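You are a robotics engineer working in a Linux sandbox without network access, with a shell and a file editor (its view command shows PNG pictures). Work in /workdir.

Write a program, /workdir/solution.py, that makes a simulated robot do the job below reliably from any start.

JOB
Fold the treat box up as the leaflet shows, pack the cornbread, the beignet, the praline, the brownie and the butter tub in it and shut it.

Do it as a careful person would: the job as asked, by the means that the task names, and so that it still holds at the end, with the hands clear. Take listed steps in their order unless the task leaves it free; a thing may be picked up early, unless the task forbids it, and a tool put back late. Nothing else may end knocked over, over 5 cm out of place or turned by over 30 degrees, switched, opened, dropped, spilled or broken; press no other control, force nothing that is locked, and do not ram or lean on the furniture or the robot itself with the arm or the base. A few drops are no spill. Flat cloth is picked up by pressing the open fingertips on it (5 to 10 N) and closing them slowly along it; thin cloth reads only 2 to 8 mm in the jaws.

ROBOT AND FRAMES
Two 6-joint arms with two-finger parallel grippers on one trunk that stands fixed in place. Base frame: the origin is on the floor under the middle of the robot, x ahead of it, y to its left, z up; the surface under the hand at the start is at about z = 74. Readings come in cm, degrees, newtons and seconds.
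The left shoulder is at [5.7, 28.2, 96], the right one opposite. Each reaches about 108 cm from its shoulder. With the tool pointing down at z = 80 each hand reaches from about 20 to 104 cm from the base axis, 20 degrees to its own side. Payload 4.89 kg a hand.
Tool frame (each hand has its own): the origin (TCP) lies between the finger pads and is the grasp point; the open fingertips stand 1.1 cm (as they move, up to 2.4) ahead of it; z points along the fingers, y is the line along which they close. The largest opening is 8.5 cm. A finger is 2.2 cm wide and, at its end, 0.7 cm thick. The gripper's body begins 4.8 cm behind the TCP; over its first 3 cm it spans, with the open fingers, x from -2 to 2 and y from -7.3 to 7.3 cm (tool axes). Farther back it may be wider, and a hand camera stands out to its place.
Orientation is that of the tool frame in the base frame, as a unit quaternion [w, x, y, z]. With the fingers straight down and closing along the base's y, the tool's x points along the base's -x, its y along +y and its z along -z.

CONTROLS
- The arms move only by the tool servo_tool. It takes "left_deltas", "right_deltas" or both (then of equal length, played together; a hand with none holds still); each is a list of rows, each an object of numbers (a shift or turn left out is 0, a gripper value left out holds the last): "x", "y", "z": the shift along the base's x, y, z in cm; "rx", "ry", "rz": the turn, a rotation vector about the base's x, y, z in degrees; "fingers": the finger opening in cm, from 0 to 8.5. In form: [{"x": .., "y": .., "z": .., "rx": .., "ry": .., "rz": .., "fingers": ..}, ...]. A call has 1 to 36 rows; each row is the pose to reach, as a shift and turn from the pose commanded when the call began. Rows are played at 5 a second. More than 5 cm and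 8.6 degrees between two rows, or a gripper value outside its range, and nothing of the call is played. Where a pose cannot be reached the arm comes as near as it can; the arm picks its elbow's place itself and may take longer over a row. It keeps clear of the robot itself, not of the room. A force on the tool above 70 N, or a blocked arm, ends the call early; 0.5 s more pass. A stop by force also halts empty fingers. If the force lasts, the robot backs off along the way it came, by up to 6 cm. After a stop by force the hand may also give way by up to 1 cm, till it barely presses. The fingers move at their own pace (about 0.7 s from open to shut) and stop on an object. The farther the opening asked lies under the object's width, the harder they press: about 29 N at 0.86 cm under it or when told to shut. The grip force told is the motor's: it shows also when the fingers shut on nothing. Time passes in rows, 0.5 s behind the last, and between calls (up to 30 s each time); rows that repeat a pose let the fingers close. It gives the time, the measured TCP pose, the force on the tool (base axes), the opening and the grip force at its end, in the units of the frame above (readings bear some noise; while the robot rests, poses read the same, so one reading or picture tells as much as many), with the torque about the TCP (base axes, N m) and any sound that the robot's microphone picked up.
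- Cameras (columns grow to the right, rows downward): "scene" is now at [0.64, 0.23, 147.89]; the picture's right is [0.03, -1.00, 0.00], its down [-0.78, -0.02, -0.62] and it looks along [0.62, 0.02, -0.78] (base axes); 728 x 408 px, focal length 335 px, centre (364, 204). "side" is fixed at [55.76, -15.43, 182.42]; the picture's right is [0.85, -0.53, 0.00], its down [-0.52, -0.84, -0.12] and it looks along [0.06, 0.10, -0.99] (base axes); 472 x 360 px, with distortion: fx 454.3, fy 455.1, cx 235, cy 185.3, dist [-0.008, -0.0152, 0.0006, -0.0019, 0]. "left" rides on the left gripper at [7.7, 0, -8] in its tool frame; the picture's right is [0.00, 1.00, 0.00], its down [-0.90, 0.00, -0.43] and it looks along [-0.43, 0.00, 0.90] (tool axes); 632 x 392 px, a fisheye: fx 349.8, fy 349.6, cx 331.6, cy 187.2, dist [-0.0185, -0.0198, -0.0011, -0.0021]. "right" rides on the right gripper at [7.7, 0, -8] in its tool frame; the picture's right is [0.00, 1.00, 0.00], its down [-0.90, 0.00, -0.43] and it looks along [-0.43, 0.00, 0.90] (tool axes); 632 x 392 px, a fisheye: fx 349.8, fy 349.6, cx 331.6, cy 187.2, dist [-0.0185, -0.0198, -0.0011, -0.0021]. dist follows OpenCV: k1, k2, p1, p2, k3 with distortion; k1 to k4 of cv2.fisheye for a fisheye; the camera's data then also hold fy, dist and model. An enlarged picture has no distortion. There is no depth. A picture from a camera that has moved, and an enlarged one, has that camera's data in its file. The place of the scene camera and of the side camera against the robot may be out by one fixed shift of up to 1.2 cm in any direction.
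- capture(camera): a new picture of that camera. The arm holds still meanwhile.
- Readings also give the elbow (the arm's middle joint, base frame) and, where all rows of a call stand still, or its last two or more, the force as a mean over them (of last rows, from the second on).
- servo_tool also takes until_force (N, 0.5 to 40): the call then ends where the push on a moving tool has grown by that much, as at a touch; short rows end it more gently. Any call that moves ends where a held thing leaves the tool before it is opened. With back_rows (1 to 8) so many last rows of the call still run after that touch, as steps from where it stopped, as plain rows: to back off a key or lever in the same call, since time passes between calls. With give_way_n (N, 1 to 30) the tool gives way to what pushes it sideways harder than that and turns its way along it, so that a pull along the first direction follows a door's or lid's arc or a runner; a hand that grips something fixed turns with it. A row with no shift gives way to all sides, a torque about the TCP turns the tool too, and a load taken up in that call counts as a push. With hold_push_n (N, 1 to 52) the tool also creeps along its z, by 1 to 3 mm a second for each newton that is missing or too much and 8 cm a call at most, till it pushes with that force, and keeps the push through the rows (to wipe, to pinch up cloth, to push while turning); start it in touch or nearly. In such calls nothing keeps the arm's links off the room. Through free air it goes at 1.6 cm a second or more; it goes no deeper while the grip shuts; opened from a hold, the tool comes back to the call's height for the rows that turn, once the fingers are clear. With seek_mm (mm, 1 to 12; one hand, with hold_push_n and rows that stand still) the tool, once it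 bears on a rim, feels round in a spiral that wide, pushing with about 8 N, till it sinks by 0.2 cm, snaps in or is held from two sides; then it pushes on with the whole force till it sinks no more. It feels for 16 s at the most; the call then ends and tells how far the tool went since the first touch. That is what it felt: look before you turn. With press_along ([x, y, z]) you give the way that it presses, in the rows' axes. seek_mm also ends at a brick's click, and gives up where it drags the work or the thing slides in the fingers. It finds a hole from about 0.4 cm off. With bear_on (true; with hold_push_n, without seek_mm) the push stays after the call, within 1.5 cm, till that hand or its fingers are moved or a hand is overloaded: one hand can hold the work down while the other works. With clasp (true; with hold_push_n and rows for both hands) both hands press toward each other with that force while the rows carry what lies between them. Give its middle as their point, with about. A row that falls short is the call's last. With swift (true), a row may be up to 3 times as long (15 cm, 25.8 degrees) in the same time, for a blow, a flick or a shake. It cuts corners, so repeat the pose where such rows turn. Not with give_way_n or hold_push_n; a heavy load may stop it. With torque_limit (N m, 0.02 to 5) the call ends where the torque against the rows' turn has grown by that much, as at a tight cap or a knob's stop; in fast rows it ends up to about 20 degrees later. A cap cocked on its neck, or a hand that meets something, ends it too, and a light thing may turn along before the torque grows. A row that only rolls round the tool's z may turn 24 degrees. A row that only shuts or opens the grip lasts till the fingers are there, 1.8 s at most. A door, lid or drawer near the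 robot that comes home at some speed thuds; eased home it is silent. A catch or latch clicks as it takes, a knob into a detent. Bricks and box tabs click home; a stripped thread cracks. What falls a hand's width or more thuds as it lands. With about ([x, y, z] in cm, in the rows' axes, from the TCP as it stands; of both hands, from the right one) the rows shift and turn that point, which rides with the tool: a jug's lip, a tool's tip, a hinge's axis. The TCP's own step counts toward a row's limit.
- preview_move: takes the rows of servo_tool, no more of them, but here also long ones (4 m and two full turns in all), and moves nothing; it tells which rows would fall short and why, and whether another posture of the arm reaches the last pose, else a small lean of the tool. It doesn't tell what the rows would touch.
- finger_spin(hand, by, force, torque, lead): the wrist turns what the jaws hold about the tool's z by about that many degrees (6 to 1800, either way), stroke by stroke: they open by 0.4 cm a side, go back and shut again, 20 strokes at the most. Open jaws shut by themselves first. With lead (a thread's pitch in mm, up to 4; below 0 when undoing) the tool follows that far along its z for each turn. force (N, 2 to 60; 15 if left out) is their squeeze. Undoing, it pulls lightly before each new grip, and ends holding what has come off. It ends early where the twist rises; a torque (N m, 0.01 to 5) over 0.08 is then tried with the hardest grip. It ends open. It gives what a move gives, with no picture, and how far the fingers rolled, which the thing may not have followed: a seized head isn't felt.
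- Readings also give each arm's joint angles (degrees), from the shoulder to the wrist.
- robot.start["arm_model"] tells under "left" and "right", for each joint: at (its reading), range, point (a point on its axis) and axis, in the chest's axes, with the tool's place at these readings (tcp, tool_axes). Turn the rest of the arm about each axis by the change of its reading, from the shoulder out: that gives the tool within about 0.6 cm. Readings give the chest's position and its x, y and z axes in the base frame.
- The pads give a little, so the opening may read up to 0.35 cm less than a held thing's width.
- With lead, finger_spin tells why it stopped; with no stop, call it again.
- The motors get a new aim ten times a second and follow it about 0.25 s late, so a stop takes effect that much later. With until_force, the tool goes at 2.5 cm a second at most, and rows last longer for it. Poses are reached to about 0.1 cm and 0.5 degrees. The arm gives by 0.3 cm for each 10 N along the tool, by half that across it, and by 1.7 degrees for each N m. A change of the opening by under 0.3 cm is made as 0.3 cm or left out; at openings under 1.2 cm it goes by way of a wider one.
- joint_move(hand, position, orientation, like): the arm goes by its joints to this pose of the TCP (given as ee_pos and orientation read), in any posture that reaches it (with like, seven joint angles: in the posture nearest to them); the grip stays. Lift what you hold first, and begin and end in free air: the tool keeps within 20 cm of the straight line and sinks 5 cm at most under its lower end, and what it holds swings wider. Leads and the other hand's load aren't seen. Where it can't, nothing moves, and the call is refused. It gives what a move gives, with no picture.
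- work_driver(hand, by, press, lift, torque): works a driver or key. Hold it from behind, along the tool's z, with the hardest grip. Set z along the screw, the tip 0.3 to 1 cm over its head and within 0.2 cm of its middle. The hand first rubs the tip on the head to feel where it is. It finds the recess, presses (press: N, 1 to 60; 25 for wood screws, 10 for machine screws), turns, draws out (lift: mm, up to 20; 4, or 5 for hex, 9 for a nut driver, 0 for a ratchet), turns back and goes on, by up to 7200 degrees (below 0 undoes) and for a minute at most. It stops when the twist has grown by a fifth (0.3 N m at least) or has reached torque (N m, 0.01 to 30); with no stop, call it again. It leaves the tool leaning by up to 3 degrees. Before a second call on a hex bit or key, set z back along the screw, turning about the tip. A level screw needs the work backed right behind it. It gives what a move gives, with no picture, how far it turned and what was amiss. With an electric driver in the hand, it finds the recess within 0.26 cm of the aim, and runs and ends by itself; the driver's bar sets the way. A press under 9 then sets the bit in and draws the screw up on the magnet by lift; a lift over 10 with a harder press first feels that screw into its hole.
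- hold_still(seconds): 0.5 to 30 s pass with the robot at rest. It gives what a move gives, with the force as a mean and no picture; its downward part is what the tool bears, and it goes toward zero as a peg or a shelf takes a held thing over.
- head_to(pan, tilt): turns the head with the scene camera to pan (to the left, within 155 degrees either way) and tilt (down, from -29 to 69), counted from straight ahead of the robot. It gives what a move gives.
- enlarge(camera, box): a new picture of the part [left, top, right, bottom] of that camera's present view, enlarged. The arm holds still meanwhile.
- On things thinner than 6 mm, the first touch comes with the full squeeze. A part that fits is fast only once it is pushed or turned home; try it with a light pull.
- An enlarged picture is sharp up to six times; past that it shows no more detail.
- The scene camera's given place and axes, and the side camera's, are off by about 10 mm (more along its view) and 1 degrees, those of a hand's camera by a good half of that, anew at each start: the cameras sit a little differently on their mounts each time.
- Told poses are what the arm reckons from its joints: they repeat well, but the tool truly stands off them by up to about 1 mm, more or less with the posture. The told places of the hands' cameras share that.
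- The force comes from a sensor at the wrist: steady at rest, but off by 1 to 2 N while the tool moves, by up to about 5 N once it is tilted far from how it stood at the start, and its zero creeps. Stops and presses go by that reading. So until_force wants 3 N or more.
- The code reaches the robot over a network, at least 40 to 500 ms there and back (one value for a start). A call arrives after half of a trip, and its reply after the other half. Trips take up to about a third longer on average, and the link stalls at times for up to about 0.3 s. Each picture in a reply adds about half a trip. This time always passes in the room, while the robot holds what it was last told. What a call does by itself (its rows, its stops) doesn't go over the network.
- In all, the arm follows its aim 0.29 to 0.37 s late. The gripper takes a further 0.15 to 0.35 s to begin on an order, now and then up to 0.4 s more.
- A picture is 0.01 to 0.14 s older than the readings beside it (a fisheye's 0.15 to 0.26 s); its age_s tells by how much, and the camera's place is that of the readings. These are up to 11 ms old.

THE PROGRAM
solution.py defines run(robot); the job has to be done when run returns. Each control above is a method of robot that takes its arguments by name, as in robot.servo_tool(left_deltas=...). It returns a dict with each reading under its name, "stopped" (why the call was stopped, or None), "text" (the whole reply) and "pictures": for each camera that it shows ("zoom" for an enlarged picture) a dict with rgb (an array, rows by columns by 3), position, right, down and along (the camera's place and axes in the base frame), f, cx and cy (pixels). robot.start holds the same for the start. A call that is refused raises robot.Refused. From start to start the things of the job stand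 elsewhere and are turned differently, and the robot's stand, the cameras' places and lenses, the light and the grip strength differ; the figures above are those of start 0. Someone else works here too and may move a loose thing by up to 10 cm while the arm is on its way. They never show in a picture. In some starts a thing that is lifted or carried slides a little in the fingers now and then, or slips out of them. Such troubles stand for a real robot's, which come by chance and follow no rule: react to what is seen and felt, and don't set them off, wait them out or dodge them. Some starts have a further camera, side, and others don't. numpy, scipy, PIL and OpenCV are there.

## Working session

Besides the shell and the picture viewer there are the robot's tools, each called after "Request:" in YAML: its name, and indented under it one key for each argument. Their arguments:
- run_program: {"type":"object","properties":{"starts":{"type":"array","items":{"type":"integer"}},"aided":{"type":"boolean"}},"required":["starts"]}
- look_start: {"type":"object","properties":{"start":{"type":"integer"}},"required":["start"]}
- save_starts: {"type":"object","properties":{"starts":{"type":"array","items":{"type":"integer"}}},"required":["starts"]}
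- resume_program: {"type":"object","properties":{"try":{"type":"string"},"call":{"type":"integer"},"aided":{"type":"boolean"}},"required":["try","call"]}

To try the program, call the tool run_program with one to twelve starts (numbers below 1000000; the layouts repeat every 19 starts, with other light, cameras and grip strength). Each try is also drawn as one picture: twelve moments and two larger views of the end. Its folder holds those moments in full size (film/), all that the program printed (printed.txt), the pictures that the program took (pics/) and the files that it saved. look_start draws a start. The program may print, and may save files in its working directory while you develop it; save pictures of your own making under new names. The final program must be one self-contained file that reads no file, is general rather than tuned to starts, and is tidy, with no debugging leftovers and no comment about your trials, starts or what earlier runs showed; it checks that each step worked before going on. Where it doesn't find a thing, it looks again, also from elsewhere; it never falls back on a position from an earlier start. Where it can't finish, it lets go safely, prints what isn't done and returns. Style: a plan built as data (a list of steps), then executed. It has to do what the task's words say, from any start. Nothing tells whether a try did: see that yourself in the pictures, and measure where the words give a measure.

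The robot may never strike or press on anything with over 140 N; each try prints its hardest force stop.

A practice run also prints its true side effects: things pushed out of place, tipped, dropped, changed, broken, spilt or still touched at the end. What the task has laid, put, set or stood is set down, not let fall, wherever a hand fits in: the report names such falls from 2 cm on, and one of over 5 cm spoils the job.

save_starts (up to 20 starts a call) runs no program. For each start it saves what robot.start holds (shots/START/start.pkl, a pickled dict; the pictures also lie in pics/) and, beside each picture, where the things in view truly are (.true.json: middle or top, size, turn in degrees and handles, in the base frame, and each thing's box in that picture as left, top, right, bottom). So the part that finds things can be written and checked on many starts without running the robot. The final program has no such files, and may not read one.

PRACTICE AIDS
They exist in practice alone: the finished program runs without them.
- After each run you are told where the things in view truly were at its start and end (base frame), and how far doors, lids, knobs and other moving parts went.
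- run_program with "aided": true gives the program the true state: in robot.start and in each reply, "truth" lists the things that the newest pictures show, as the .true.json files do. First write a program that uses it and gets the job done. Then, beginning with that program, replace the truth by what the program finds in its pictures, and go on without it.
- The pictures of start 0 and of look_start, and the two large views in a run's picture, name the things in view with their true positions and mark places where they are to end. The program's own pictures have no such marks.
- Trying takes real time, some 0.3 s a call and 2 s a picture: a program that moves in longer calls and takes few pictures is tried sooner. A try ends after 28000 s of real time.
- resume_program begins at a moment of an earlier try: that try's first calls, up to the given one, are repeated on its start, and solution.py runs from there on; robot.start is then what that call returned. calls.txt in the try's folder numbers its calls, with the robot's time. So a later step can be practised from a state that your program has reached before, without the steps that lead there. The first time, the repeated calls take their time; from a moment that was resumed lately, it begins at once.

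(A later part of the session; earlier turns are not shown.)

```bash
cd /workdir; cat src/c_vision.py
```

```text
# ---------------------------------------------------------------- seeing

COLOUR_AXES = vec((1, 0, -1), (-0.5, 1, -0.5), (1 / 3, 1 / 3, 1 / 3)).T.astype(np.float32)


def grown(mask, pixels):
    """A mask widened by so many pixels, or narrowed if they are below 0."""
    disc = cv2.getStructuringElement(cv2.MORPH_ELLIPSE, (2 * abs(pixels) + 1,) * 2)
    return (cv2.dilate if pixels > 0 else cv2.erode)(mask.astype(np.uint8), disc) > 0


class Camera:
    """What is learnt about a camera: its shift and turn on its mount, and the colour that it gives the table."""

    def __init__(self):
        self.mount = np.zeros(6)
        self.table_colour = None


class Picture:
    """A picture whose colours are told as warmth, greenness and lightness beyond those of the blue table."""

    def __init__(self, data, camera):
        self.data, self.camera = data, camera
        self.focal, self.centre = vec(data["f"], data.get("fy", data["f"])), vec(data["cx"], data["cy"])
        colour = np.log(cv2.GaussianBlur(data["rgb"].astype(np.float32), (0, 0), 0.8) + 4) @ COLOUR_AXES
        if camera.table_colour is None:
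            blueness = cv2.blur(-colour[..., 0] - 3 * colour[..., 1], (9, 9))
            camera.table_colour = np.median(colour[blueness > np.percentile(blueness, 97) - 0.15], axis=0)
        self.colour = colour - camera.table_colour
        warm, green = self.colour[..., 0], self.colour[..., 1]
        self.warm = warm > 0.5
        self.blue = (warm < 0.3) & (green < 0.14)
        self.teal = (warm < 0.35) & (green > 0.18)
        self.card = (warm > 0.76) & (warm < 1.25) & (green > 0.02) & (green < 0.22)

    def place(self, mount=None):
        """Where the camera truly was, and its axes."""
        mount = self.camera.mount if mount is None else mount
        axes = np.column_stack([self.data[name] for name in ("right", "down", "along")])
        return self.data["position"] + axes @ mount[:3], axes @ turned(mount[3:])

    def stretch(self, angle):
        """How far from the centre the lens puts a ray, in focal lengths for each radian that it is off the axis."""
        if self.data.get("model") == "fisheye":
            return np.polyval([*self.data["dist"][::-1], 1], angle ** 2)
        return np.tan(angle) / angle

    def sample(self, values, points):
        """The values of a map over the picture at a grid of points in the room; 0 where these are out of view."""
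        eye, axes = self.place()
        local = (points - eye) @ axes
        aside = np.linalg.norm(local[..., :2], axis=-1, keepdims=True) + 1e-9
        angle = np.minimum(np.arctan2(aside, local[..., 2:]), 1.2)
        pixels = self.centre + self.focal * local[..., :2] / aside * angle * self.stretch(angle)
        return cv2.remap(values.astype(np.float32), pixels.astype(np.float32), None, cv2.INTER_LINEAR)

    def rays(self, mask, most=600):
        """Directions, in the camera's axes, of the pixels of a mask."""
        pixels = np.argwhere(mask)[:, ::-1]
        offsets = (pixels[::len(pixels) // most + 1] - self.centre) / self.focal
        aside = np.linalg.norm(offsets, axis=1, keepdims=True) + 1e-9
        angle = np.arctan(aside)
        for _ in range(12):
            angle = (angle + aside / self.stretch(angle)) / 2
        return np.c_[offsets / aside * np.sin(angle), np.cos(angle)]

    def border(self, region, inside, outside):
        """Rays to the border of a region where it has the one colour just inside and the other just outside."""
        solid = grown(grown(inside, -1), 4) & grown(grown(outside, -2), 6)
        return self.rays(region & ~grown(region, -1) & solid)

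    def on_level(self, rays, height):
        """The points where rays meet a level plane."""
        eye, axes = self.place()
        ways = rays @ axes.T
        return eye + ways * (height - eye[2]) / np.minimum(ways[:, 2:], -0.01)

    def misfit(self, rays, frame, faces, mount=None):
        """How far each ray passes outside the joint outline of convex polygons; below 0 it passes inside."""
        eye, axes = self.place(mount)
        eye, counts = frame.into(eye), [len(face) for face in faces]
        spokes = np.vstack(faces) - eye
        firsts = np.cumsum([0] + counts[:-1])
        following = np.arange(1, len(spokes) + 1)
        following[firsts + counts - 1] = firsts
        normals = np.cross(spokes, spokes[following])
        inward = np.sum(normals * np.repeat(np.add.reduceat(spokes, firsts), counts, axis=0), axis=1)
        normals /= (np.linalg.norm(normals, axis=1) * np.where(inward > 0, -1, 1))[:, None]
        beyond = np.maximum.reduceat(normals @ (rays @ axes.T @ frame.R).T, firsts)
        return beyond.min(0) * np.linalg.norm(spokes.mean(0))


def grid(frame, reach, cell):
    """A square grid of points round a frame's origin: its columns go along x, its rows along y."""
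    steps = np.arange(-round(reach / cell), round(reach / cell) + 1) * cell
    return frame.out(np.stack(np.meshgrid(steps, steps, [0]), -1)[:, :, 0])


def search(picture, votes, faces, around, reach, turns, cell=0.5, ring=2.0, allowed=None):
    """The frame near another in which the polygons cover most votes for them and are ringed by most against."""
    half = int((max(np.linalg.norm(face[:, :2], axis=1).max() for face in faces) + ring) / cell) + 1
    points = grid(around, reach + half * cell, cell)
    seen = picture.sample(votes, points)
    if allowed is not None:
        seen *= allowed(points)
    found = []
    for turn in turns:
        shape = np.zeros((2 * half + 1,) * 2, np.uint8)
        for face in faces:
            cv2.fillConvexPoly(shape, np.round((face @ turned(turn * Z).T)[:, :2] / cell + half).astype(np.int32), 1)
        scores = cv2.matchTemplate(seen, np.float32(2.0 * shape - grown(shape, round(ring / cell))), cv2.TM_CCORR)
        _, score, _, (column, row) = cv2.minMaxLoc(scores)
        found.append((score * cell ** 2, turn, row + half, column + half))
    score, turn, row, column = max(found)
    return Frame(points[row, column], around.yaw + turn), score


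def settle(misfit, start, spread, scales=(0.6, 0.2, 0.07)):
    """The values, within about their spread of the start, that leave the least misfit; stray points count little."""
    change = np.zeros(len(start))
    for scale in scales:
        change = least_squares(lambda c: np.r_[misfit(start + c * spread), 0.1 * c], change, loss="cauchy",
                               f_scale=scale, ftol=1e-3, max_nfev=15).x
    return start + change * spread


def moved(frame, change):
    """A frame shifted along its own x and y and turned."""
    return Frame(frame.out((change[0], change[1], 0)), frame.yaw + change[2])


def refine(picture, rays, faces, frame, scales=(0.6, 0.2, 0.07)):
    """The frame near this one in which the outline of the polygons meets the rays best."""
    rays = rays[np.abs(picture.misfit(rays, frame, faces)) < 4 * scales[0]]
    return moved(frame, settle(lambda change: picture.misfit(rays, moved(frame, change), faces),
                               np.zeros(3), vec(1, 1, 5), scales))
```

```bash
cd /workdir; cat dev/b_skills.py
```

```text
# ---------------------------------------------------------------- choosing and reaching poses

Stance = namedtuple("Stance", "room hand work hold")
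ENOUGH = 2.0
FINGERS_APART = 2.4


def holds(frame, spots, height=CARD):
    """Ways to press two fingertips side by side on the card at one of these spots."""
    return [frame.tip((*spot, height + 1.1 * sin(lean)), tool(toward + flip, toward, lean), FINGERS_APART)
            for spot, toward, (lean, flip) in product(spots, range(0, 360, 30), ((12, 0), (25, 0), (25, 180), (38, 180)))]


class Job:
    """The robot at work, with what it knows of the room and of the box."""

    def __init__(self, robot):
        self.arms = Arms(robot)
        self.room = self.box = None
        self.angles = {}
        self.holding = {}

    def card_gap(self, balls, angles, first=0):
        card = self.box.out(card_points(angles))
        return (cdist(balls[first:FINGER_BALLS + 8, :3], card) - balls[first:FINGER_BALLS + 8, 3:]).min()

    def best_stance(self, works, hold_poses, shapes, hands=HANDS):
        """The working hand, its path and the holding hand's pose that leave the most room."""
        card = self.box.out(np.vstack([card_points(angles) for angles in shapes]))
        best, best_score = Stance(-np.inf, None, None, None), -np.inf
        for hand in hands:
            holders = []
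            kept = self.holding.get(OTHER[hand])
            if kept and not any(np.linalg.norm(kept.p - pose.p) < 0.5 for pose in hold_poses):
                kept = None
            for pose in [kept] * bool(kept) + hold_poses:
                balls = arm_balls(OTHER[hand], pose)
                room = min(self.room.clearance(balls), self.room.clearance(arm_balls(OTHER[hand], raised(pose, 8))))
                if room > -3:
                    hand_balls = balls[:FINGER_BALLS + 8]
                    room = min(room, (cdist(hand_balls[:, :3], card) - hand_balls[:, 3:]).min() + 1.2)
                    holders.append((min(room, ENOUGH), 0.0 if pose is kept else 0.5, pose, balls))
            holders.sort(key=lambda holder: holder[1] - holder[0])
            for work, poses, handicap in works:
                balls = [arm_balls(hand, pose) for pose in poses]
                room = min(map(self.room.clearance, balls))
                if room < -10 or np.abs(np.diff([arm_joints(hand, pose)[0][5] for pose in poses])).max() > 120:
                    continue
                balls = np.vstack(balls)
                for hold_room, change, pose, hold_balls in holders:
                    if min(room, hold_room) - handicap - change > best_score:
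                        least = min(room, hold_room, gap(balls, hold_balls))
                        if least - handicap - change > best_score:
                            best, best_score = Stance(least, hand, work, pose), least - handicap - change
        return best

    def route_room(self, rows, fixed, card):
        """The least room along rows of poses, the other hand staying where it is fixed."""
        least = np.inf
        for i in range(len(next(iter(rows.values())))):
            balls = {hand: arm_balls(hand, rows[hand][i]) for hand in rows}
            least = min(least, *map(self.room.clearance, balls.values()))
            if least < -10:
                break
            for hand_balls in balls.values():
                near = hand_balls[:FINGER_BALLS + 8]
                least = min(least, (cdist(near[:, :3], card) - near[:, 3:]).min())
            both = {**fixed, **balls}
            if all(b is not None for b in both.values()):
                least = min(least, gap(both["left"], both["right"]))
        return least

    def parked(self, hand):
        side = 1 if hand == "left" else -1
        return Frame((0, 0, 0), 0).tip((40, 30 * side, 112), DOWN, self.arms.told[hand].w)

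    def travel(self, **goals):
        """Takes one or both hands to poses in free air by a way that is clear."""
        starts = self.arms.told
        card = self.box.out(card_points(self.angles)) if self.box else vec(0, 0, 0)[None]
        fixed = {hand: arm_balls(hand, starts[hand]) for hand in HANDS if hand not in goals}

        def ways(hand):
            a, b = starts[hand], goals[hand]
            outward = vec(0, 12 if hand == "left" else -12, 0)
            for lift, shift in ((0, 0), (6, 0), (6, 1), (14, 0), (14, 1), (24, 0), (24, 1.7)):
                top = max(a.p[2], b.p[2]) + lift
                ends = [Pose(vec(*p.p[:2], top) + shift * outward, p.R, p.w) for p in (a, b)]
                yield [a, *ends, b] if lift else [a, b, b, b]
            yield [a, raised(a, 6), self.parked(hand), raised(b, 6), b]

        def schedules(paths):
            yield paths
            if len(paths) == 2:
                for first in HANDS:
                    early, late = paths[first], paths[OTHER[first]]
                    yield {first: early[:-1] + early[-2:-1] * (len(late) - 2) + early[-1:],
                           OTHER[first]: late[:1] * (len(early) - 2) + late}

        needed = min(1.0, *(self.route_room({hand: [poses[hand]] for hand in goals}, fixed, card) - 0.3
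                            for poses in (starts, goals)))
        choices = [dict(zip(goals, paths)) for paths in product(*map(ways, goals))]
        routes = sorted((rows_through(paths) for choice in choices for paths in schedules(choice)),
                        key=lambda rows: len(next(iter(rows.values()))))
        for rows in routes:
            if self.route_room(rows, fixed, card) >= max(needed, -1.5):
                self.arms.play(rows)
                return
        raise NoWay("no clear way for the arms")

    def take_stance(self, stance, first):
        """Brings the working hand over its first pose and presses the card down with the other."""
        if stance.room < 0:
            raise Trouble("no room for both hands")
        holder = OTHER[stance.hand]
        if self.holding.get(holder) is stance.hold:
            try:
                return self.travel(**{stance.hand: first})
            except NoWay:
                pass
        self.let_go()
        self.travel(**{stance.hand: first, holder: raised(stance.hold, 7)})
        self.arms.move(holder, [raised(stance.hold, 2), raised(stance.hold, 0.8)], dwell=1)
        if not self.arms.move(holder, [raised(stance.hold, -0.6)], step=0.3, until_force=4):
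            raise Trouble("the holding hand found nothing to press on")
        self.arms.move(holder, [self.arms.told[holder]], dwell=3, hold_push_n=20, press_along=[0, 0, -1], bear_on=True)
        self.holding[holder] = stance.hold

    def let_go(self):
        """Lifts the holding hand off the card."""
        while self.holding:
            hand, _ = self.holding.popitem()
            pose = self.arms.told[hand]
            self.arms.move(hand, [raised(pose, 2), raised(pose, 7.5)], dwell=1)
            self.arms.take_as_told(hand)

    # ------------------------------------------------------------ folding

    def edge_pushes(self, name, offsets, lasts=(5, -8)):
        """Ways to set shut fingers against the free edge of a flat panel, as functions of (outward, height).

        The fingers lean in over the card, so that their leading edge is the lowest; they straighten up as they go.
        """
        panel = PANELS[name]
        out = vec(*panel.out, 0)
        inward = heading(-out)
        for offset, flip, lean, last in product(offsets, (0, 180), (13,), lasts):
            foot = vec(*panel.hinge, 0) + offset * np.cross(Z, out)

            def at(outward, height, done=0.0, foot=foot, flip=flip, lean=lean, last=last):
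                R = tool(inward + flip, inward, lean + (last - lean) * done)
                return self.box.tip(foot + outward * out + height * Z, R, 0.0, (-1.1 if flip else 1.1, 0, 0))
            yield at, 0.3 * (last < 0)

    def feel_table(self, hand, at, length):
        """Lowers the fingers outside a panel's edge; returns the height at which they just graze the table."""
        arms = self.arms
        arms.move(hand, [at(length + 0.7, 2), at(length + 0.7, 0.6)], dwell=2)
        idle = arms.force(hand)
        if not arms.move(hand, [at(length + 0.7, -0.5)], step=0.12, until_force=3):
            return -0.3, idle
        return (arms.told[hand].p - at(0, 0).p)[2] + 0.03 * ((arms.force(hand) - idle)[2] - 0.8), idle

    def bear_on_edge(self, hand, at, length, height, idle):
        """Creeps up to a panel's edge till the fingers bear on it with about 7 N; returns how far out they are then."""
        outward = unit(at(1, 0).p - at(0, 0).p)
        edge = length
        self.arms.move(hand, [at(length + 0.6, height), at(edge, height)], step=0.3, dwell=2)
        while edge > length - 1.2:
            push = self.arms.force(hand) - idle

            if push @ outward > 6:
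                return edge
            edge -= np.clip((7.5 - push @ outward) * 0.045, 0.08, 0.3)
            self.arms.move(hand, [at(edge, height)], dwell=2)
        return None

    def lift_by_edge(self, hand, at, length, path, least=1.3):
        """Lifts a flat panel by friction on its edge: first a little, so that it stays ajar, then along the path.

        The path holds (outward, height) of the edge, counted from where it lay.
        """
        arms = self.arms
        for _ in range(4):
            height, idle = self.feel_table(hand, at, length)
            edge = self.bear_on_edge(hand, at, length, height, idle)
            if edge is not None:
                rises = vec(0.07, 0.17, 0.35, 0.55, 0.78, 1, 1) * 1.15 * np.sqrt(length)
                pry = [at(edge - length + np.sqrt(length ** 2 - rise ** 2), height + rise) for rise in rises]
                arms.move(hand, pry + [at(length + 0.6, up) for up in (0.8 * rises[-1], 0.9, height + 0.2)])
                edge = self.bear_on_edge(hand, at, length, height + 0.2, idle)
            if edge is not None:
                arms.move(hand, [at(edge + outward, up - 0.4) for outward, up in path], dwell=2)
                log(self, "lifted")
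                if np.linalg.norm(arms.force(hand) - idle) > least:
                    return idle
            arms.move(hand, [raised(arms.told[hand], 1), at(length + 0.7, 4)])
        raise Trouble("the card's edge slips off the fingers")

    def crease(self, name, length, final, offsets, spots):
        """Lifts a flat panel and pushes it over well past upright, since it springs back."""
        radius = 0.76 * length

        def over(at, angles):
            return [at(radius * cos(a) + 0.09 * sin(a), 0.1 + radius * sin(a) - 0.09 * cos(a), min(1, (a - 55) / 70))
                    for a in angles]

        works = [(at, [at(length + 0.8, 8), at(length + 0.8, 0), *over(at, (90, final))], handicap)
                 for at, handicap in self.edge_pushes(name, offsets)]
        shapes = [{**self.angles, name: a} for a in (100, 125, final)]
        stance = self.best_stance(works, holds(self.box, spots), shapes)
        hand, at = stance.hand, stance.work
        self.take_stance(stance, at(length + 0.8, 8))
        idle = self.lift_by_edge(hand, at, length, [(length * (cos(a) - 1), length * sin(a))
                                                    for a in (10, 16, 23, 31, 39, 47, 55)])
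        self.arms.move(hand, over(at, [*np.arange(72, final - 18, 12), *np.linspace(final - 14, final, 5)]), dwell=2)
        self.arms.wait(5)
        log(self, name)
        self.arms.move(hand, over(at, np.linspace(final, 0.58 * final, 3)[1:]) + [at(length * cos(0.56 * final) + 0.7, length + 2.5, 0.6)])
        self.angles[name] = 0.57 * final

    def fold_side(self, side):
        sx = 1 if side == "far" else -1
        self.crease(f"{side} side", WALL, 162, (-4.5, 4.5, 0), [(-2 * sx, y) for y in (-4, 4)])
        self.angles.update({f"{side} front ear": -15, f"{side} back ear": -15})

    def fold_ear(self, side, end):
        """Takes an ear loosely between the fingers, holds it nearly flat against its side and sets the side upright."""
        sx, sy = (1 if side == "far" else -1), (1 if end == "front" else -1)
        foot = vec(8.6 * sx, 7.23 * sy, 0)

        def fork(flip, lean):
            def at(angle, up=0.0, w=0.7):
                ear = vec(-sx * sin(angle), sy * cos(angle), 0)
                return self.box.tip(foot + 4.7 * ear + (3.2 + up) * Z,
                                    turned(lean * np.cross(Z, ear)) @ tool(heading(ear) + flip), w)
            return at

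        def nudge(at):
            R = at(88).R if end == "front" else None
            R = self.box.R.T @ at(88).R
            return [self.box.tip((sx * x, 5.5 * sy, z), R, 0.7) for x, z in ((11.3, 7.5), (11.3, 4.2), (9.62, 4.2), (10.6, 4.4), (10.6, 9))]

        forks = [(fork(flip, lean), abs(lean) / 40) for flip, lean in product((0, 180), (0, -12, 12))]
        works = [(at, [at(-10, 6, 5), at(-10, 0, 5), at(50), at(100), at(160), at(88), nudge(at)[1]], handicap) for at, handicap in forks]
        spots = [(0, -2 * sy), (0, -4 * sy), (-3 * sx, -2 * sy), (-4 * sx, 0), (0, -11)][:5 if end == "front" else 4]
        stance = self.best_stance(works, holds(self.box, spots), [self.angles])
        hand, at = stance.hand, stance.work
        self.take_stance(stance, at(-10, 6, 5))
        self.arms.move(hand, [at(-10, 2, 5), at(-10, 0, 5), at(-10)], dwell=4)
        self.arms.move(hand, [at(a) for a in np.linspace(-2.5, 160, 22)], dwell=2)
        self.arms.wait(6)
        log(self, "held")
        self.arms.move(hand, [at(a) for a in np.linspace(152.5, 90, 9)] + [at(90, 2), at(90, 4.5)], dwell=1)
        log(self, "let")
        self.arms.move(hand, nudge(at)[:2], dwell=1)
        self.arms.move(hand, nudge(at)[2:3], step=0.5, dwell=2)
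        log(self, "nudged")
        self.arms.move(hand, nudge(at)[3:])
        self.angles[f"{side} {end} ear"] = 88

    def curl_point(self, wall, curl, along):
        """(y, z) of the point of the inner wall's outer face that lies so far from its crease."""
        top = min(0.78 * curl, 90)
        angles = {"front wall": wall, "wall top": top, "inner wall": curl - top}
        return folded("inner wall", (0, 13.35 + along, 0), angles)[1:]

    def raise_front(self):
        """Lifts the front strip by its end and pushes it up, so that it stays standing."""
        shapes = [(48, 62), (62, 60), (75, 58)]

        def along(at):
            return [at(*self.curl_point(wall, curl, 4.1) - (13.35, 0), (wall - 40) / 40) for wall, curl in shapes]

        works = [(at, [at(6, 8), at(6, 0), *along(at)], handicap) for at, handicap in self.edge_pushes("inner wall", (0,))]
        stance = self.best_stance(works, holds(self.box, [(0, -4), (0, -3), (0, -2)]), [self.angles])
        hand, at = stance.hand, stance.work
        self.take_stance(stance, at(6, 8))
        self.lift_by_edge(hand, at, 5.22, [self.curl_point(wall, curl, 5.22) - (18.57, 0.2) for wall, curl in
                                           ((0, 12), (2, 17), (5, 23), (10, 30), (15, 39), (21, 47), (28, 54), (36, 60))])
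        self.arms.move(hand, along(at), step=1, dwell=5)
        log(self, "up")
        self.arms.move(hand, [at(2.5, 8.5, 0.8), at(4, 13, 0.8)])
        self.angles.update({"front wall": 48, "wall top": 14, "inner wall": 12})

    def tuck_front(self):
        """Rolls the inner wall over the ears with one finger and pinches it home against the front wall.

        The other hand presses both back ears down meanwhile, which keeps the sides upright.
        """
        push = [(18, 7, 4.6), (13.5, 7.6, 4.6), (10, 8.4, 4.6), (7, 8.6, 4.6), (5.2, 7.8, 4.6), (4.3, 6.6, 4.5), (4, 5.6, 4.3)]
        pinch = [(4, 4.8, 3.9), (4.1, 3.3, 3.6), (4.5, 2.2, 3.15), (5.0, 1.6, 2.6), (5.5, 1.6, 2.1), (6.0, 1.7, 1.6), (6.5, 1.85, 1.1), (7.22, 2.0, 0)]

        def jaws(camera, aside):
            def at(y, z, w):
                return self.box.tip((0, y + w / 2, z), tool(camera, 0, aside), w)
            return at

        works = [(at, [at(18, 14, 4.6)] + [at(*p) for p in push[::3] + pinch[-1:]], abs(aside) / 40)
                 for camera, aside in product((0, 180), (0, -10, 10)) for at in [jaws(camera, aside)]]
        stance = self.best_stance(works, holds(self.box, [(0, -4), (0, -3), (0, -2)]), [self.angles])
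        hand, at = stance.hand, stance.work
        self.take_stance(stance, at(18, 14, 4.6))
        log(self, "held")
        self.arms.move(hand, [at(*p) for p in push[:4]], step=1.5)
        log(self, "pushed")
        self.arms.move(hand, [at(*p) for p in push[4:] + pinch[:2]], step=0.4)
        for p in pinch[2:]:
            self.arms.move(hand, [at(*p)], step=0.4, dwell=2)
            log(self, p, self.arms.pose(hand).w)
            if self.arms.force(hand)[2] > 15: break
        self.arms.move(hand, [self.arms.told[hand]], dwell=5)
        log(self, "pinched", self.arms.pose(hand).w)
        self.arms.move(hand, [at(5.9, 2, 2.6)], dwell=4)
        self.arms.move(hand, [at(5.9, 9, 2.6)], step=2)
        self.angles.update({"front wall": 90, "wall top": 90, "inner wall": 90})

    def shift_box(self, goal):
        """Takes the box by its front wall and slides it to another place."""
        self.let_go()
        start = self.box

        def grip(frame, camera, z=2.6, w=0.0):
            return frame.tip((0, 7.22, z), tool(camera), w)

        hand, camera = "left", 0
        self.travel(**{hand: grip(start, camera, 9, 2.6), OTHER[hand]: self.parked(OTHER[hand])})
        self.arms.move(hand, [grip(start, camera, 2.6, 2.6), grip(start, camera)], step=2, dwell=4)
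        self.arms.move(hand, [grip(goal, camera)], step=1.5, turn=4, dwell=1)
        self.box = goal
        self.arms.move(hand, [grip(goal, camera, 2.6, 2.6)], dwell=4)
        self.arms.move(hand, [grip(goal, camera, 9, 2.6)], step=2)

    def fold_wing(self, side):
        sx = 1 if side == "far" else -1
        self.crease(f"{side} wing", 4.8, 170, (0, -2, 2), [(-2 * sx, y) for y in (-17, -20, -23)])

    def fold_flap(self):
        self.crease("flap", 4.6, 108, (0, -4, 4), [(0, y) for y in (-15, -17, -19)])

    def wall_holds(self):
        return [self.box.tip((0, 8.0, 5.45), tool(90 + flip, 90, lean), FINGERS_APART) for flip, lean in product((0, 180), (25,))]

    def lift_lid(self):
        """Takes the lid by its upright flap and bends it up, so that it stays off the table."""
        shapes = [(0, 0, 64), (1, 8, 65), (3, 16, 66), (7, 23, 67), (14, 28, 68), (26, 31, 68)]

        def jaws(camera):
            def at(wall, lid, flap, w=0.0, along=1.8):
                point = folded("flap", (0, -27.07 - along, CARD / 2), {"back wall": wall, "lid": lid, "flap": flap})
                return self.box.tip(point, tool(camera, 90, wall + lid + flap - 90), w)
            return at

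        works = [(at, [at(*shapes[0], 3.5, 9)] + [at(*shape) for shape in shapes[::2] + shapes[-1:]], 0)
                 for at in map(jaws, (0, 180))]
        stance = self.best_stance(works, self.wall_holds(), [{}])
        hand, at = stance.hand, stance.work
        self.take_stance(stance, at(*shapes[0], 3.5, 9))
        self.arms.move(hand, [at(*shapes[0], 3.5), at(*shapes[0])], step=2, dwell=5)
        log(self, "gripped", self.arms.pose(hand).w)
        self.arms.move(hand, [at(*shape) for shape in shapes[1:]], step=1.5, dwell=10)
        log(self, "up")
        self.arms.move(hand, [at(12, 17, 64), at(12, 17, 64, 3.5)], step=2, dwell=4)
        self.arms.move(hand, [at(12, 17, 64, 3.5, 9)], step=2)
        self.angles.update({"back wall": 12, "lid": 17})

    def lid_pushes(self):
        """Ways to set shut fingers behind the lid, as functions of its angles and of how far from its end they touch."""
        for camera, lean in product((-90, 0, 180), (30, 20)):
            def at(wall, lid, inside=3.0, off=0.0, camera=camera, lean=lean):
                corner = folded("lid", (0, -27.07, 0), {"back wall": wall, "lid": lid})
                slope = max(wall + lid, 90 - lean)
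                point = corner + inside * vec(0, cos(slope), -sin(slope)) - off * vec(0, sin(slope), cos(slope))
                return self.box.tip(point, tool(camera, -90, lean), 0.0, tool(camera).T @ Y * (1.1, 0.7, 0))
            yield at, (30 - lean) / 30

    def raise_lid(self):
        """Pushes the lid on from behind till the back wall stands."""
        path = [(8, 12, 4.5, 1.5), (15, 17, 4.5), (28, 18, 4), (42, 19, 3.5), (58, 20, 3), (74, 21, 3), (90, 27, 3), (90, 38, 3), (90, 48, 3)]
        works = [(at, [raised(at(*path[0]), 10)] + [at(*p) for p in path[::2]], handicap) for at, handicap in self.lid_pushes()]
        stance = self.best_stance(works, self.wall_holds(), [{}])
        hand, at = stance.hand, stance.work
        self.take_stance(stance, at(8, 12, -8, 4))
        self.arms.move(hand, [at(*path[0])], step=2)
        self.arms.move(hand, [at(*p) for p in path[1:]], step=1.5, dwell=1)
        log(self, "up")
        self.arms.wait(5)
        self.arms.move(hand, [at(88, 32), at(65, 28), at(45, 22), at(35, 18, 3, 1), at(35, 18, -6, 2)], step=2)
        look(self, (0, -10, 6), 14); log(self, "rest")
        self.angles.update({"back wall": 45, "lid": 28})

    def shut_lid(self):
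        """One open hand pushes the lid over and backs the box; the other bends the flap in and presses the lid home."""
        def spread(camera):
            def at(wall, lid, back=0.0):
                point = folded("lid", (0, -12.87 - 7.7, 0), {"back wall": wall, "lid": lid}) - back * Y
                return self.box.tip(point, tool(camera, -90, 38), 8.5, tool(camera).T @ Y * 4.25)
            return at

        def on_flap(lid, flap, off=0.0):
            point = folded("flap", (0, -27.07 - 2.9, -off), {"back wall": 90, "lid": lid, "flap": flap})
            return self.box.tip(point, tool(90, 90, 15), 0.0, (-1.1, 0, 0))

        def on_lid(lid, off=0.0):
            point = folded("lid", (0, -12.87 - 11.5, -off), {"back wall": 90, "lid": lid})
            return self.box.tip(point, tool(90, 90, 15), 0.0, (1.1 if lid > 75 else 0, 0, 0))

        shapes = [(35, 22, 5), (45, 26), (60, 28), (75, 30), (90, 33), (90, 42), (90, 50)]
        works = [(at, [raised(at(*shapes[0]), 12)] + [at(*shape) for shape in shapes[::2]], 0) for at in map(spread, (0, 180))]
        stance = self.best_stance(works, self.wall_holds(), [{}])
        hand, at = stance.hand, stance.work
        helper = OTHER[hand]
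        self.take_stance(stance, raised(at(35, 22, 7), 12))
        self.arms.move(hand, [at(*shape) for shape in shapes], step=2, dwell=1)
        log(self, "up")
        self.holding.clear()
        self.arms.move(helper, [raised(self.arms.told[helper], 1.5), on_flap(70, 40, 3)], step=1.5, dwell=2)
        self.arms.take_as_told(helper)
        self.arms.move(hand, [at(90, 58, -0.3)], step=0.6, dwell=1)
        log(self, "backed"); look(self, (0, 0, 6), 12)
        self.arms.move(helper, [on_flap(58, 60, 2), on_flap(58, 62)], step=1.5)
        for shape in [(62, 66), (63, 78), (64, 90), (66, 102), (71, 105), (76, 105)]:
            self.arms.move(helper, [on_flap(*shape)], step=0.4, dwell=1)
            log(self, shape)
        look(self, (0, 0, 6), 12)
        self.arms.move(helper, [on_flap(76, 105, 1.5), raised(on_flap(76, 105, 2), 5), on_lid(74, 2)], step=1.5, dwell=1)
        log(self, "let")
        for lid in (76, 83, 90.5):
            self.arms.move(helper, [on_lid(lid)], step=0.5, dwell=1)
            log(self, lid)
        self.arms.wait(4)
        self.arms.move(helper, [on_lid(90, 2), on_lid(90, 12)])
        log(self, "off")
        self.arms.move(hand, [at(90, 58, 2), raised(at(90, 58, 4), 10)])
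        log(self, "off")
        self.arms.wait(10)
```

```bash
cd /workdir; cat dev/dbg.py dev/e5.py dev/e10.py dev/mk.sh dev/fake.py dev/feas.py dev/data.py dev/mont.py; cat /tmp/t2.py /tmp/t3.py /tmp/t4.py
```

```text
import pickle, base64, time
np.set_printoptions(precision=2, suppress=True, linewidth=200)
SHORT={"right side":"ns","left side":"fs","right front ear":"nfe","left front ear":"ffe","right back ear":"nbe","left back ear":"fbe","front wall":"fw","wall top":"wt","inner wall":"iw","back wall":"bw","lid":"lid","right lid wing":"nw","left lid wing":"fwg","lid flap":"flap"}
SEEN={}; LAST={}
def truth(job):
    for t in job.arms.reply.get("truth",[]): SEEN[t["name"]]=t
    return SEEN
def log(job,*what):
    r=job.arms.reply; truth(job); out=[]
    for t in r.get("truth",[]):
        if t["name"]=="treat box": out.insert(0,f"box{job.box.into(t['centre'])} {wrap(t['yaw']+180-job.box.yaw):.0f}/{t['tilt']}")
        elif t["name"][10:] in SHORT and abs(t["now"]-LAST.get(t["name"],0))>1.2: out.append(f"{SHORT[t['name'][10:]]}={t['now']:.0f}"); LAST[t["name"]]=t["now"]
    F=[np.round(job.arms.force(h)@job.box.R,1) for h in HANDS]
    snd=[l for l in r["text"].split("\n") if any(k in l for k in ("sound","heard","click","thud","icrophone"))]
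    print(f"#{N[0]} t{r['t']:.0f}",*what,*out[:1],*sorted(out[1:]),"F",*F,*snd)
N=[0]
class Counting:
    def __init__(s,robot): s.r=robot; s.start=robot.start; s.Refused=robot.Refused
    def __getattr__(s,k):
        def f(**kw):
            r=getattr(s.r,k)(**kw); N[0]+=1
            bad=[l for l in r["text"].split("\n") if "leant" in l or "its limit" in l or "out of reach" in l]
            if bad: print(N[0],bad,r["left_joint angles"],r["right_joint angles"])
            return r
        return f
def true_frames(job):
    t=truth(job); b=t["treat box"]; job.box=Frame((*b["centre"][:2],74),b["yaw"]+180)
    if job.room is None:
        l=t["box leaflet"]; f=Frame((*l["centre"][:2],74),l["yaw"]+90); job.room=Room(Frame(f.out((-32,0,0)),f.yaw))
def look(job,p=(0,0,2),rad=14,cam="scene"):
    r=job.arms.robot.capture(camera=cam); c=r["pictures"][cam]
    d=job.box.out(p)-c["position"]; z=d@c["along"]
    u=c["cx"]+c["f"]*(d@c["right"])/z; v=c["cy"]+c["f"]*(d@c["down"])/z; k=rad*c["f"]/z; H,W=c["rgb"].shape[:2]
    for t in r.get("truth",[]): SEEN[t["name"]]=t
    job.arms.robot.enlarge(camera=cam,box=[int(max(0,u-k*W/H)),int(max(0,v-k)),int(min(W,u+k*W/H)),int(min(H,v+k))])
_ts=Job.take_stance
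def _take(self,stance,*a):
    first=a[0]
    def d(P): R=self.box.R.T@P.R; return f"cam{heading(R[:,0]):.0f} lean{np.degrees(np.arccos(np.clip(-R[2,2],-1,1))):.0f}@{heading(-R[:,2]):.0f}"
    if stance.hand: print(f"  stance {stance.room:.1f} {stance.hand} {d(first)} hold{self.box.into(stance.hold.p+stance.hold.R[:,2]*2.4)[:2].round(0)} {d(stance.hold)}")
    _ts(self,stance,*a)
Job.take_stance=_take
_play=Arms.play
VERB=[None]
def _p(self,rows,**kw):
    r=_play(self,rows,**kw); job=VERB[0]
    if job:
        for h in rows:
            e=(self.pose(h).p-self.told[h].p)@job.box.R
            print(f"   {N[0]} {h[0]} {'T' if r else '-'} tip{job.box.into(self.fingertip(h))} err{e} F{np.round(self.force(h)@job.box.R,1)}")
    return r
Arms.play=_p
def verbose(job,on): VERB[0]=job if on else None
STATE=None
def steps_run(robot,steps):
    job=Job(Counting(robot)); first=0
    if STATE:
        first,N[0],d,told,seen=pickle.loads(base64.b64decode(STATE)); SEEN.update(seen)
        job.box=Frame(*d["box"]); job.room=Room(Frame(*d["table"])); job.angles=d["angles"]; job.holding={h:Pose(*v) for h,v in d["holding"].items()}; job.__dict__.update(d.get("more",{}))
        job.arms.told={h:Pose(*v) for h,v in told.items()}
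    for i,(name,*args) in list(enumerate(steps))[first:]:
        true_frames(job)
        d=dict(box=(job.box.origin,job.box.yaw),table=(job.room.table.origin,job.room.table.yaw),angles=job.angles,holding={h:tuple(v) for h,v in job.holding.items()})
        pickle.dump((i,N[0],d,{h:tuple(v) for h,v in job.arms.told.items()},SEEN),open(f"state{i}.pkl","wb"))
        t=time.time(); print(f"== {i} {getattr(name,'__name__',name)} {args} at call {N[0]}")
        try: (getattr(job,name) if isinstance(name,str) else lambda *a: name(job,*a))(*args)
        except Trouble as e: log(job,"TROUBLE",e); break
        log(job,"done")
    look(job)
def shift(job): job.shift_box(Frame((66,-12,74),0))
def run(robot):
    steps_run(robot,[("fold_side","far"),("fold_side","near")]+[("fold_ear",s,e) for e in ("back","front") for s in ("near","far")]+[("raise_front",),("tuck_front",),(shift,),("fold_wing","far"),("fold_wing","near"),("fold_flap",),("lift_lid",),("raise_lid",),("shut_lid",)])
SHOTS=[]
def snap(job,cam,tag,box=None):
    r=job.arms.robot.enlarge(camera=cam,box=box) if box else job.arms.robot.capture(camera=cam)
    for t in r.get("truth",[]): SEEN[t["name"]]=t
    SHOTS.append(dict(cam=cam,tag=tag,zoom=bool(box),truth=r.get("truth"),poses={h:tuple(job.arms.pose(h)) for h in HANDS}))
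    pickle.dump(SHOTS,open("shots.pkl","wb"))
def view(point,camera,dist,slant=0):
    R=tool(camera,camera,slant-15)
    return Pose(point+dist*(cos(slant)*Z+sin(slant)*vec(cos(camera),sin(camera),0))-R@vec(7.7,0,-8),R,8.5)
def park(job,hand,other):
    side=1 if hand=="left" else -1; ob=arm_balls(OTHER[hand],other)
    for x,y in ((42,32),(42,46),(36,60),(28,36)):
        P=Pose(vec(x,y*side,108),DOWN,8.5); b=arm_balls(hand,P)
        if job.room.clearance(b)>2.5 and gap(b,ob)>5: return P
    return job.parked(hand)
def run(robot):
    job=Job(Counting(robot)); A=job.arms
    for t in robot.start["truth"]: SEEN[t["name"]]=t
    true_frames(job); T=job.room.table
    for hand,y in (("right",-3),("left",9)):
        p=job.box.out((0,y,0)); back=heading(vec(6,42 if hand=="left" else -42,0)-p)
        for d in (0,-75,75):
            for slant,dist in product((0,15,30,40),(36,30,25)):
                P=view(p,back+d,dist,slant)
                if job.room.clearance(arm_balls(hand,P))>2.5: break
            try: job.travel(**{hand:P,OTHER[hand]:park(job,OTHER[hand],P)})
            except Trouble as e: print(hand,d,e); continue
            A.move(hand,[P],dwell=1)
            snap(job,hand,"blank")
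            if d==0: snap(job,hand,"blank",[130,0,530,300])
    job.travel(left=job.parked("left"),right=Pose(vec(42,-55,108),DOWN,8.5))
    snap(job,"scene","scene")
    b={"centre":np.mean([SEEN[n]["centre"] for n in ("cornbread","beignet","praline","butter tub")],0)}
    P=view(vec(*b["centre"][:2],74.8),T.yaw+180,28); job.travel(left=P); A.move("left",[P],dwell=1); snap(job,"left","board")
    for n in ("cornbread","beignet","praline","butter tub","brownie"):
        for k in range(2):
            t=SEEN[n]; f=Frame((*t["centre"][:2],74.8),T.yaw+wrap(t["yaw"]-T.yaw,90))
            P=f.tip((0,0,(9,3.3)[k]),tool(180),7)
            if k==0: job.travel(left=P)
            A.move("left",[P],dwell=1); snap(job,"left",n)
        A.move("left",[raised(P,6)])
#!/bin/bash
# mk.sh main.py [run_dir state_index]
cd /workdir; cat dev/a_core.py dev/b_skills.py dev/dbg.py $1 > solution.py
if [ -n "$2" ]; then python3 - "$2" "$3" <<'PY'
import sys,base64,glob,pickle
d=glob.glob(f'/workdir/runs/{sys.argv[1]}*')[0]; f=glob.glob(f'{d}/**/state{sys.argv[2]}.pkl',recursive=True)[0]
b=open(f,'rb').read(); print(d,'call',pickle.loads(b)[1])
open('/workdir/solution.py','a').write(f'STATE={base64.b64encode(b)!r}\n')
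PY
fi
"dry run without physics"
import sys,json,time; sys.path.insert(0,'/workdir/dev')
from cam import load
import os; os.chdir('/tmp')
exec(open('/workdir/solution.py').read())
class Fake:
    Refused=RuntimeError
    def __init__(s,i):
        st,th=load(i); s.start=dict(st); s.start['truth']=list(th.values()); s.t=0
        s.P={h:(vec(*st[h+'_ee_pos']),DOWN,8.5) for h in HANDS}; s.last=s.start
    def rep(s,stop=None):
        r=dict(s.start); r['t']=s.t; r['text']='as much as was asked' if stop else ''; r['stopped']=stop
        for h,(p,R,w) in s.P.items():
            q=Rotation.from_matrix(R).as_quat(); r[h+'_ee_pos']=p; r[h+'_orientation']=[q[3],*q[:3]]; r[h+'_grip_width']=w
        return r
    def servo_tool(s,**kw):
        for h in HANDS:
            rows=kw.get(h+'_deltas')
            if not rows: continue
            A=np.array([[r[k] for k in('x','y','z','rx','ry','rz')] for r in rows]); A=np.vstack([np.zeros(6),A])
            assert len(rows)<=36 and np.linalg.norm(np.diff(A[:,:3],axis=0),axis=1).max()<=5.0
            Rs=Rotation.from_rotvec(np.radians(A[:,3:])); assert np.degrees((Rs[1:]*Rs[:-1].inv()).magnitude()).max()<=8.6
            f=0.55 if 'until_force' in kw else 1
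            p,R,w=s.P[h]; s.P[h]=(p+f*A[-1,:3],turned(f*A[-1,3:])@R,rows[-1]['fingers']); n=len(rows)
        s.t+=n*.2+.9
        return s.rep('touch' if 'until_force' in kw else None)
    def capture(s,**kw): return s.rep()
    enlarge=hold_still=head_to=capture
_tf=true_frames
def true_frames(job):
    if job.box is None: _tf(job)
Job.bear_on_edge=lambda s,h,at,L,*a:L-0.3
Arms.force=lambda s,h:vec(0,0,5.0)
Job.feel_table=lambda s,*a:(0.0,vec(0,0,0))
for i in eval(sys.argv[1]):
    t=time.time(); SEEN.clear(); run(Fake(i)); print('cpu',round(time.time()-t,1))
import sys,pickle,itertools
exec(open('/workdir/dev/a_core.py').read()+open('/workdir/dev/b_skills.py').read())
from multiprocessing import Pool
L=pickle.load(open('/workdir/dev/layouts.pkl','rb'))
class Skip(Exception): pass
def ts(self,stance,*a): raise Skip(stance)
Job.take_stance=ts
_bs=Job.best_stance
def bs(self,*a,**k): raise Skip(_bs(self,*a,**k))
Job.best_stance=bs
class R: start={f'{h}_{k}':v for h in HANDS for k,v in(('orientation',[0,0,1,0]),('ee_pos',[50,0,100]),('grip_width',8))}
A=[(("fold_side","far"),{"far side":91,"far front ear":-15,"far back ear":-15}),(("fold_side","near"),{"near side":91,"near front ear":-15,"near back ear":-15})]+[(("fold_ear",s,e),{f"{s} {e} ear":90}) for e in("back","front") for s in("near","far")]+[(("raise_front",),{"front wall": 48, "wall top": 14, "inner wall": 12}),(("tuck_front",),{"front wall":90,"wall top":90,"inner wall":90})]
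B=[(("fold_wing","far"),{"far wing":99}),(("fold_wing","near"),{"near wing":99}),(("fold_flap",),{"flap":62}),(("lift_lid",),{"back wall":12,"lid":17}),(("raise_lid",),{"back wall":40,"lid":24}),(("shut_lid",),{})]
def ev(a):
    i,phase,depth,yaw=a
    T=Frame(*L[i]['table']); edge=T.into(L[i]['board'][0])[1]-12.3
    job=Job(R); job.room=Room(T); out=''
    job.box=Frame(T.out((depth,edge-(22.5 if phase=='A' else 12)-abs(yaw)*0.12,0)),T.yaw+yaw)
    if phase=='B':
        for _,d in A: job.angles.update(d)
    for (n,*args),d in (A if phase=='A' else B):
        try: getattr(job,n)(*args)
        except Skip as e: s=e.args[0]; out+=f" {max(s.room,-9):4.1f}{(s.hand or '-')[0]}"
        job.angles.update(d)
    return f"{i:2d} {phase} d{depth} y{yaw:3d} {job.box.origin[:2].round()} {out}"
with Pool(2) as p:
    for r in p.imap(ev,itertools.product(*map(eval,sys.argv[1:5]))): print(r)
import glob,json,pickle,numpy as np,cv2
def shots(run):
    d=glob.glob(f'/workdir/runs/{run}')[0]; S=pickle.load(open(d+'/shots.pkl','rb'))
    fs=[f for f in sorted(glob.glob(d+'/pics/*.png')) if '/000_' not in f]
    for s,f in zip(S,fs):
        c=json.load(open(f[:-4]+'.json')); c={k:np.array(v) if isinstance(v,list) else v for k,v in c.items()}
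        c['rgb']=cv2.imread(f)[...,::-1].copy(); s['pic']=c; s['file']=f; s['T']={t['name']:t for t in s['truth'] or []}
    return S[:len(fs)]
import sys,glob
from PIL import Image, ImageDraw
d=sorted(glob.glob('/workdir/runs/*'))[-1] if sys.argv[1]=='last' else glob.glob(f'/workdir/runs/{sys.argv[1]}*')[0]
pat=sys.argv[2]; cols=int(sys.argv[3]); 
fs=sorted(glob.glob(f'{d}/pics/*{pat}.png')); fs=[f for f in fs if '/000_' not in f]
if len(sys.argv)>4: fs=eval('fs['+sys.argv[4]+']')
sc=float(sys.argv[5]) if len(sys.argv)>5 else 1
ims=[Image.open(f) for f in fs]; ims=[i.resize((int(i.width*sc),int(i.height*sc)),Image.LANCZOS) for i in ims]
w=max(i.width for i in ims);h=max(i.height for i in ims)
W=Image.new('RGB',(w*cols,h*((len(ims)+cols-1)//cols)))
for j,im in enumerate(ims):
    ImageDraw.Draw(im).text((3,3),fs[j].split('/')[-1],fill=(255,255,0)); W.paste(im,((j%cols)*w,(j//cols)*h))
W.save('/tmp/a.png'); print(d,len(fs),W.size)
import sys,pickle,time; sys.path.insert(0,'dev')
for f in ('a_model','b_arms','c_vision'): exec(open(f'src/{f}.py').read())
from cam import load
np.set_printoptions(precision=2,suppress=True,linewidth=200)
L=pickle.load(open('dev/layouts.pkl','rb'))
ROOM=[vec((0,-130,0),(0,60,0),(-10,60,0),(-10,-130,0)),vec((22.4,-21.2,0),(22.4,21.2,0),(39,21.2,26.5),(39,-21.2,26.5))]
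TOP=[vec((0,-96,0),(0,23,0),(22.4,23,0),(22.4,-96,0)),vec((22.4,-96,0),(22.4,-22,0),(42,-24,0),(42,-96,0))]
def d(F,G): return f"{G.into(F.origin)[:2]} {wrap(F.yaw-G.yaw):5.1f}"
for i in range(19):
    s,th=load(i); t=time.time(); P=Picture(s['pictures']['scene'],Camera())
    T,sc=search(P,P.blue|P.teal,TOP,Frame((35,15,74),0),45,range(-60,61,3),cell=1.0,ring=5)
    T0=Frame(*L[i]['table']); o=f"{i:2d} {P.camera.table_colour} room {d(T,T0)} {sc:.0f}"
    rays=P.border(P.colour[...,0]>0.3,P.colour[...,0]>0.35,P.blue)
    T=refine(P,rays,ROOM,T,(1.0,0.4))
    T=min((moved(T,(0,k,0)) for k in range(-20,21)),key=lambda F:np.minimum(np.abs(P.misfit(rays,F,ROOM)),1.5).sum())
    T=refine(P,rays,ROOM,T,(0.6,0.4)); o+=f" -> {d(T,T0)}"
    def on(p): q=T.into(p); return (q[...,0]>0)&(q[...,0]<42)
    B,sc=search(P,P.card*1.0-P.blue,card_faces({}),Frame(T.out((20,-40,0)),T.yaw),30,range(-90,90,4),cell=0.8,allowed=on)
    B0=Frame(*L[i]['box']); o+=f" box {d(B,B0)} {sc:.0f}"
    B=refine(P,P.border(P.warm,P.card,P.blue),card_faces({}),B); o+=f" -> {d(B,B0)}"
    BOARD=[vec(*both_halves([(8.5,-12),(8.5,12)]))]; BOARD=[np.c_[BOARD[0],[0.8]*4]]
    D,sc=search(P,P.teal*1.0-P.blue,BOARD,Frame(T.out((12,0,0)),T.yaw),25,range(-90,90,4),cell=0.8)
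    D0=Frame(*L[i]['board']); D=refine(P,P.border(P.colour[...,1]>0.16,P.teal,P.blue),BOARD,D); o=o[:2]+o[o.index('->'):o.index('box')]+f" board {d(D,D0)} {sc:.0f}"
    print(o,round(time.time()-t,1))
    if i in (0,3,6,8,13,14):
        im=np.dstack([P.blue*255,P.teal*255,P.card*255]).astype('u1'); IM=globals().get('IM',[])+[cv2.resize(np.hstack([P.data['rgb'][...,::-1],im]),None,fx=.5,fy=.5)]
cv2.imwrite('/tmp/a.png',np.vstack([np.hstack(IM[k:k+2]) for k in (0,2,4)]))
import sys,pickle,time; sys.path.insert(0,'dev')
for f in ('a_model','b_arms','c_vision'): exec(open(f'src/{f}.py').read())
from data import *
np.set_printoptions(precision=2,suppress=True,linewidth=200)
def true_box(T):
    A=[];B=[]
    for n,t in T.items():
        k=n[10:].replace('left','far').replace('right','near').replace('lid wing','wing').replace('lid flap','flap')
        if k in PANELS and 'pivot' in t and abs(t['now'])<1 and k in("far side","near side","front wall","back wall","lid","flap","wall top","inner wall"): A.append(PANELS[k].hinge); B.append(t['pivot'][:2])
    A=np.array(A);B=np.array(B); a=(A-A.mean(0))@(1,1j); b=(B-B.mean(0))@(1,1j); yaw=np.degrees(np.angle((b*a.conj()).sum()))
    return Frame((*(B.mean(0)-(turned(yaw*Z)[:2,:2]@A.mean(0))),74),yaw)
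def d(F,G): return f"{G.into(F.origin)[:2]} {wrap(F.yaw-G.yaw):5.2f}"
OUT={}
for st in (0,2,5,8,12,14):
    S=shots(f'047_start{st}'); T={}
    for s in S[:9]: T.update(s['T'])
    B0=true_box(T); t=time.time()
    cams={k:Camera() for k in ('right','left','scene')}; pics=[Picture(S[i]['pic'],cams[S[i]['cam']]) for i in (0,2,3,4,6,7,8)]
    faces=card_faces({})
    P=pics[0]; B,sc=search(P,P.card*1.0-P.blue,faces,moved(B0,(3,-2,2)),8,range(-8,9,2)); B=refine(P,P.border(P.warm,P.card,P.blue),faces,B)
    rays=[P.border(P.warm,P.card,P.blue,) for P in pics]; rays=[r[np.abs(P.misfit(r,B,faces))<4] for r,P in zip(rays,pics)]
    order=list(cams.values())
    def mis(x): 
        F=moved(B,x); return np.concatenate([P.misfit(r,F,faces,x[3:].reshape(3,6)[order.index(P.camera)]) for r,P in zip(rays,pics)])
    x=settle(mis,np.zeros(21),np.r_[1,1,2,[0.6]*12,[1.5]*3,[1]*3],(1.0,0.3,0.07)); F=moved(B,x)
    for c,m in zip(order,x[3:].reshape(3,6)): c.mount=m
    print(st,'first',d(B,B0),'joint',d(F,B0),round(time.time()-t,1),'s',*x[3:].reshape(3,6))
    for r,P in zip(rays,pics):
        m=P.misfit(r,F,faces); k=np.abs(m)<0.2; print(f"    {len(r)} in {k.mean():.2f} mean {m[k].mean():.3f} sd {m[k].std():.3f}",d(refine(P,r,faces,F),F),end=' |')
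    print(); OUT[st]={k:(c.mount,c.table_colour) for k,c in cams.items()}
pickle.dump(OUT,open('/tmp/mounts.pkl','wb'))
import sys,pickle,time; sys.path.insert(0,'dev')
for f in ('a_model','b_arms','c_vision'): exec(open(f'src/{f}.py').read())
from data import *
np.set_printoptions(precision=2,suppress=True,linewidth=200)
M=pickle.load(open('/tmp/mounts.pkl','rb'))
SZ={"cornbread":(4.6,4.6,2.3),"beignet":(4.7,4.5,2.4),"praline":(4.3,4.1,1.8),"brownie":(4.2,4.2,2.1),"butter tub":(4.5,4.5,2.3)}
def slices(size,nh,nv,taper=0):
    a=np.arange(24)*15.0; ring=np.c_[cos(a),sin(a)]/((np.abs(cos(a))**nh+np.abs(sin(a))**nh)**(1/nh))[:,None]
    return [np.c_[ring*size[:2]/2*(1-abs(h)**nv)**(1/nv)*(1+taper*(h-1)/2),np.full(24,size[2]*(1+h)/2)] for h in (-.93,-.6,-.2,.2,.6,.93)]
D={n:[] for n in SZ}
for st in (0,2,5,8,12,14):
    S=shots(f'047_start{st}'); cam=Camera(); cam.mount,cam.table_colour=M[st]['left']
    for s in S[9:]:
        P=Picture(s['pic'],cam); solid=(P.colour[...,0]>0.35); r=P.border(solid,solid&(P.colour[...,2]>-0.9),P.teal|P.blue)
        P.rays.__func__.__defaults__=(3000,); r=P.border(solid,solid,P.teal|P.blue)
        for n in SZ:
            if s['tag'] in (n,'board'):
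                t=s['T'][n]; F=Frame((*t['centre'][:2],74.8),t['yaw']); f=slices(vec(*SZ[n]),4,6)
                k=np.abs(P.misfit(r,F,f))<0.8; D[n].append((P,r[k][::2],F,s['tag']=='board',st))
for n in SZ:
    p=vec(*SZ[n][:2],4,6,0)
    for it in range(3):
        f=slices(vec(p[0],p[1],SZ[n][2]),*p[2:]); Fs=[refine(P,r,f,F,(0.2,0.07)) for P,r,F,_,_ in D[n]]
        p=least_squares(lambda p:np.concatenate([P.misfit(r,G,slices(vec(p[0],p[1],SZ[n][2]),*p[2:])) for (P,r,*_),G in zip(D[n],Fs)]),p,loss='cauchy',f_scale=.07,bounds=([3,3,1.9,1.5,-.3],[6,6,30,30,.3]),max_nfev=8).x
    f=slices(vec(p[0],p[1],SZ[n][2]),*p[2:]); m=np.concatenate([P.misfit(r,G,f) for (P,r,*_),G in zip(D[n],Fs)])
    E=np.array([[*(G.origin-F.origin)[:2],wrap(G.yaw-F.yaw)] for (P,r,F,*_),G in zip(D[n],Fs)]); b=np.array([x[3] for x in D[n]])
    print(n,p,'mad',np.median(np.abs(m)).round(3),'board',E[b].mean(0),E[b].std(0),'hover',E[~b].mean(0),E[~b].std(0),np.abs(E[~b]).max(0))
```

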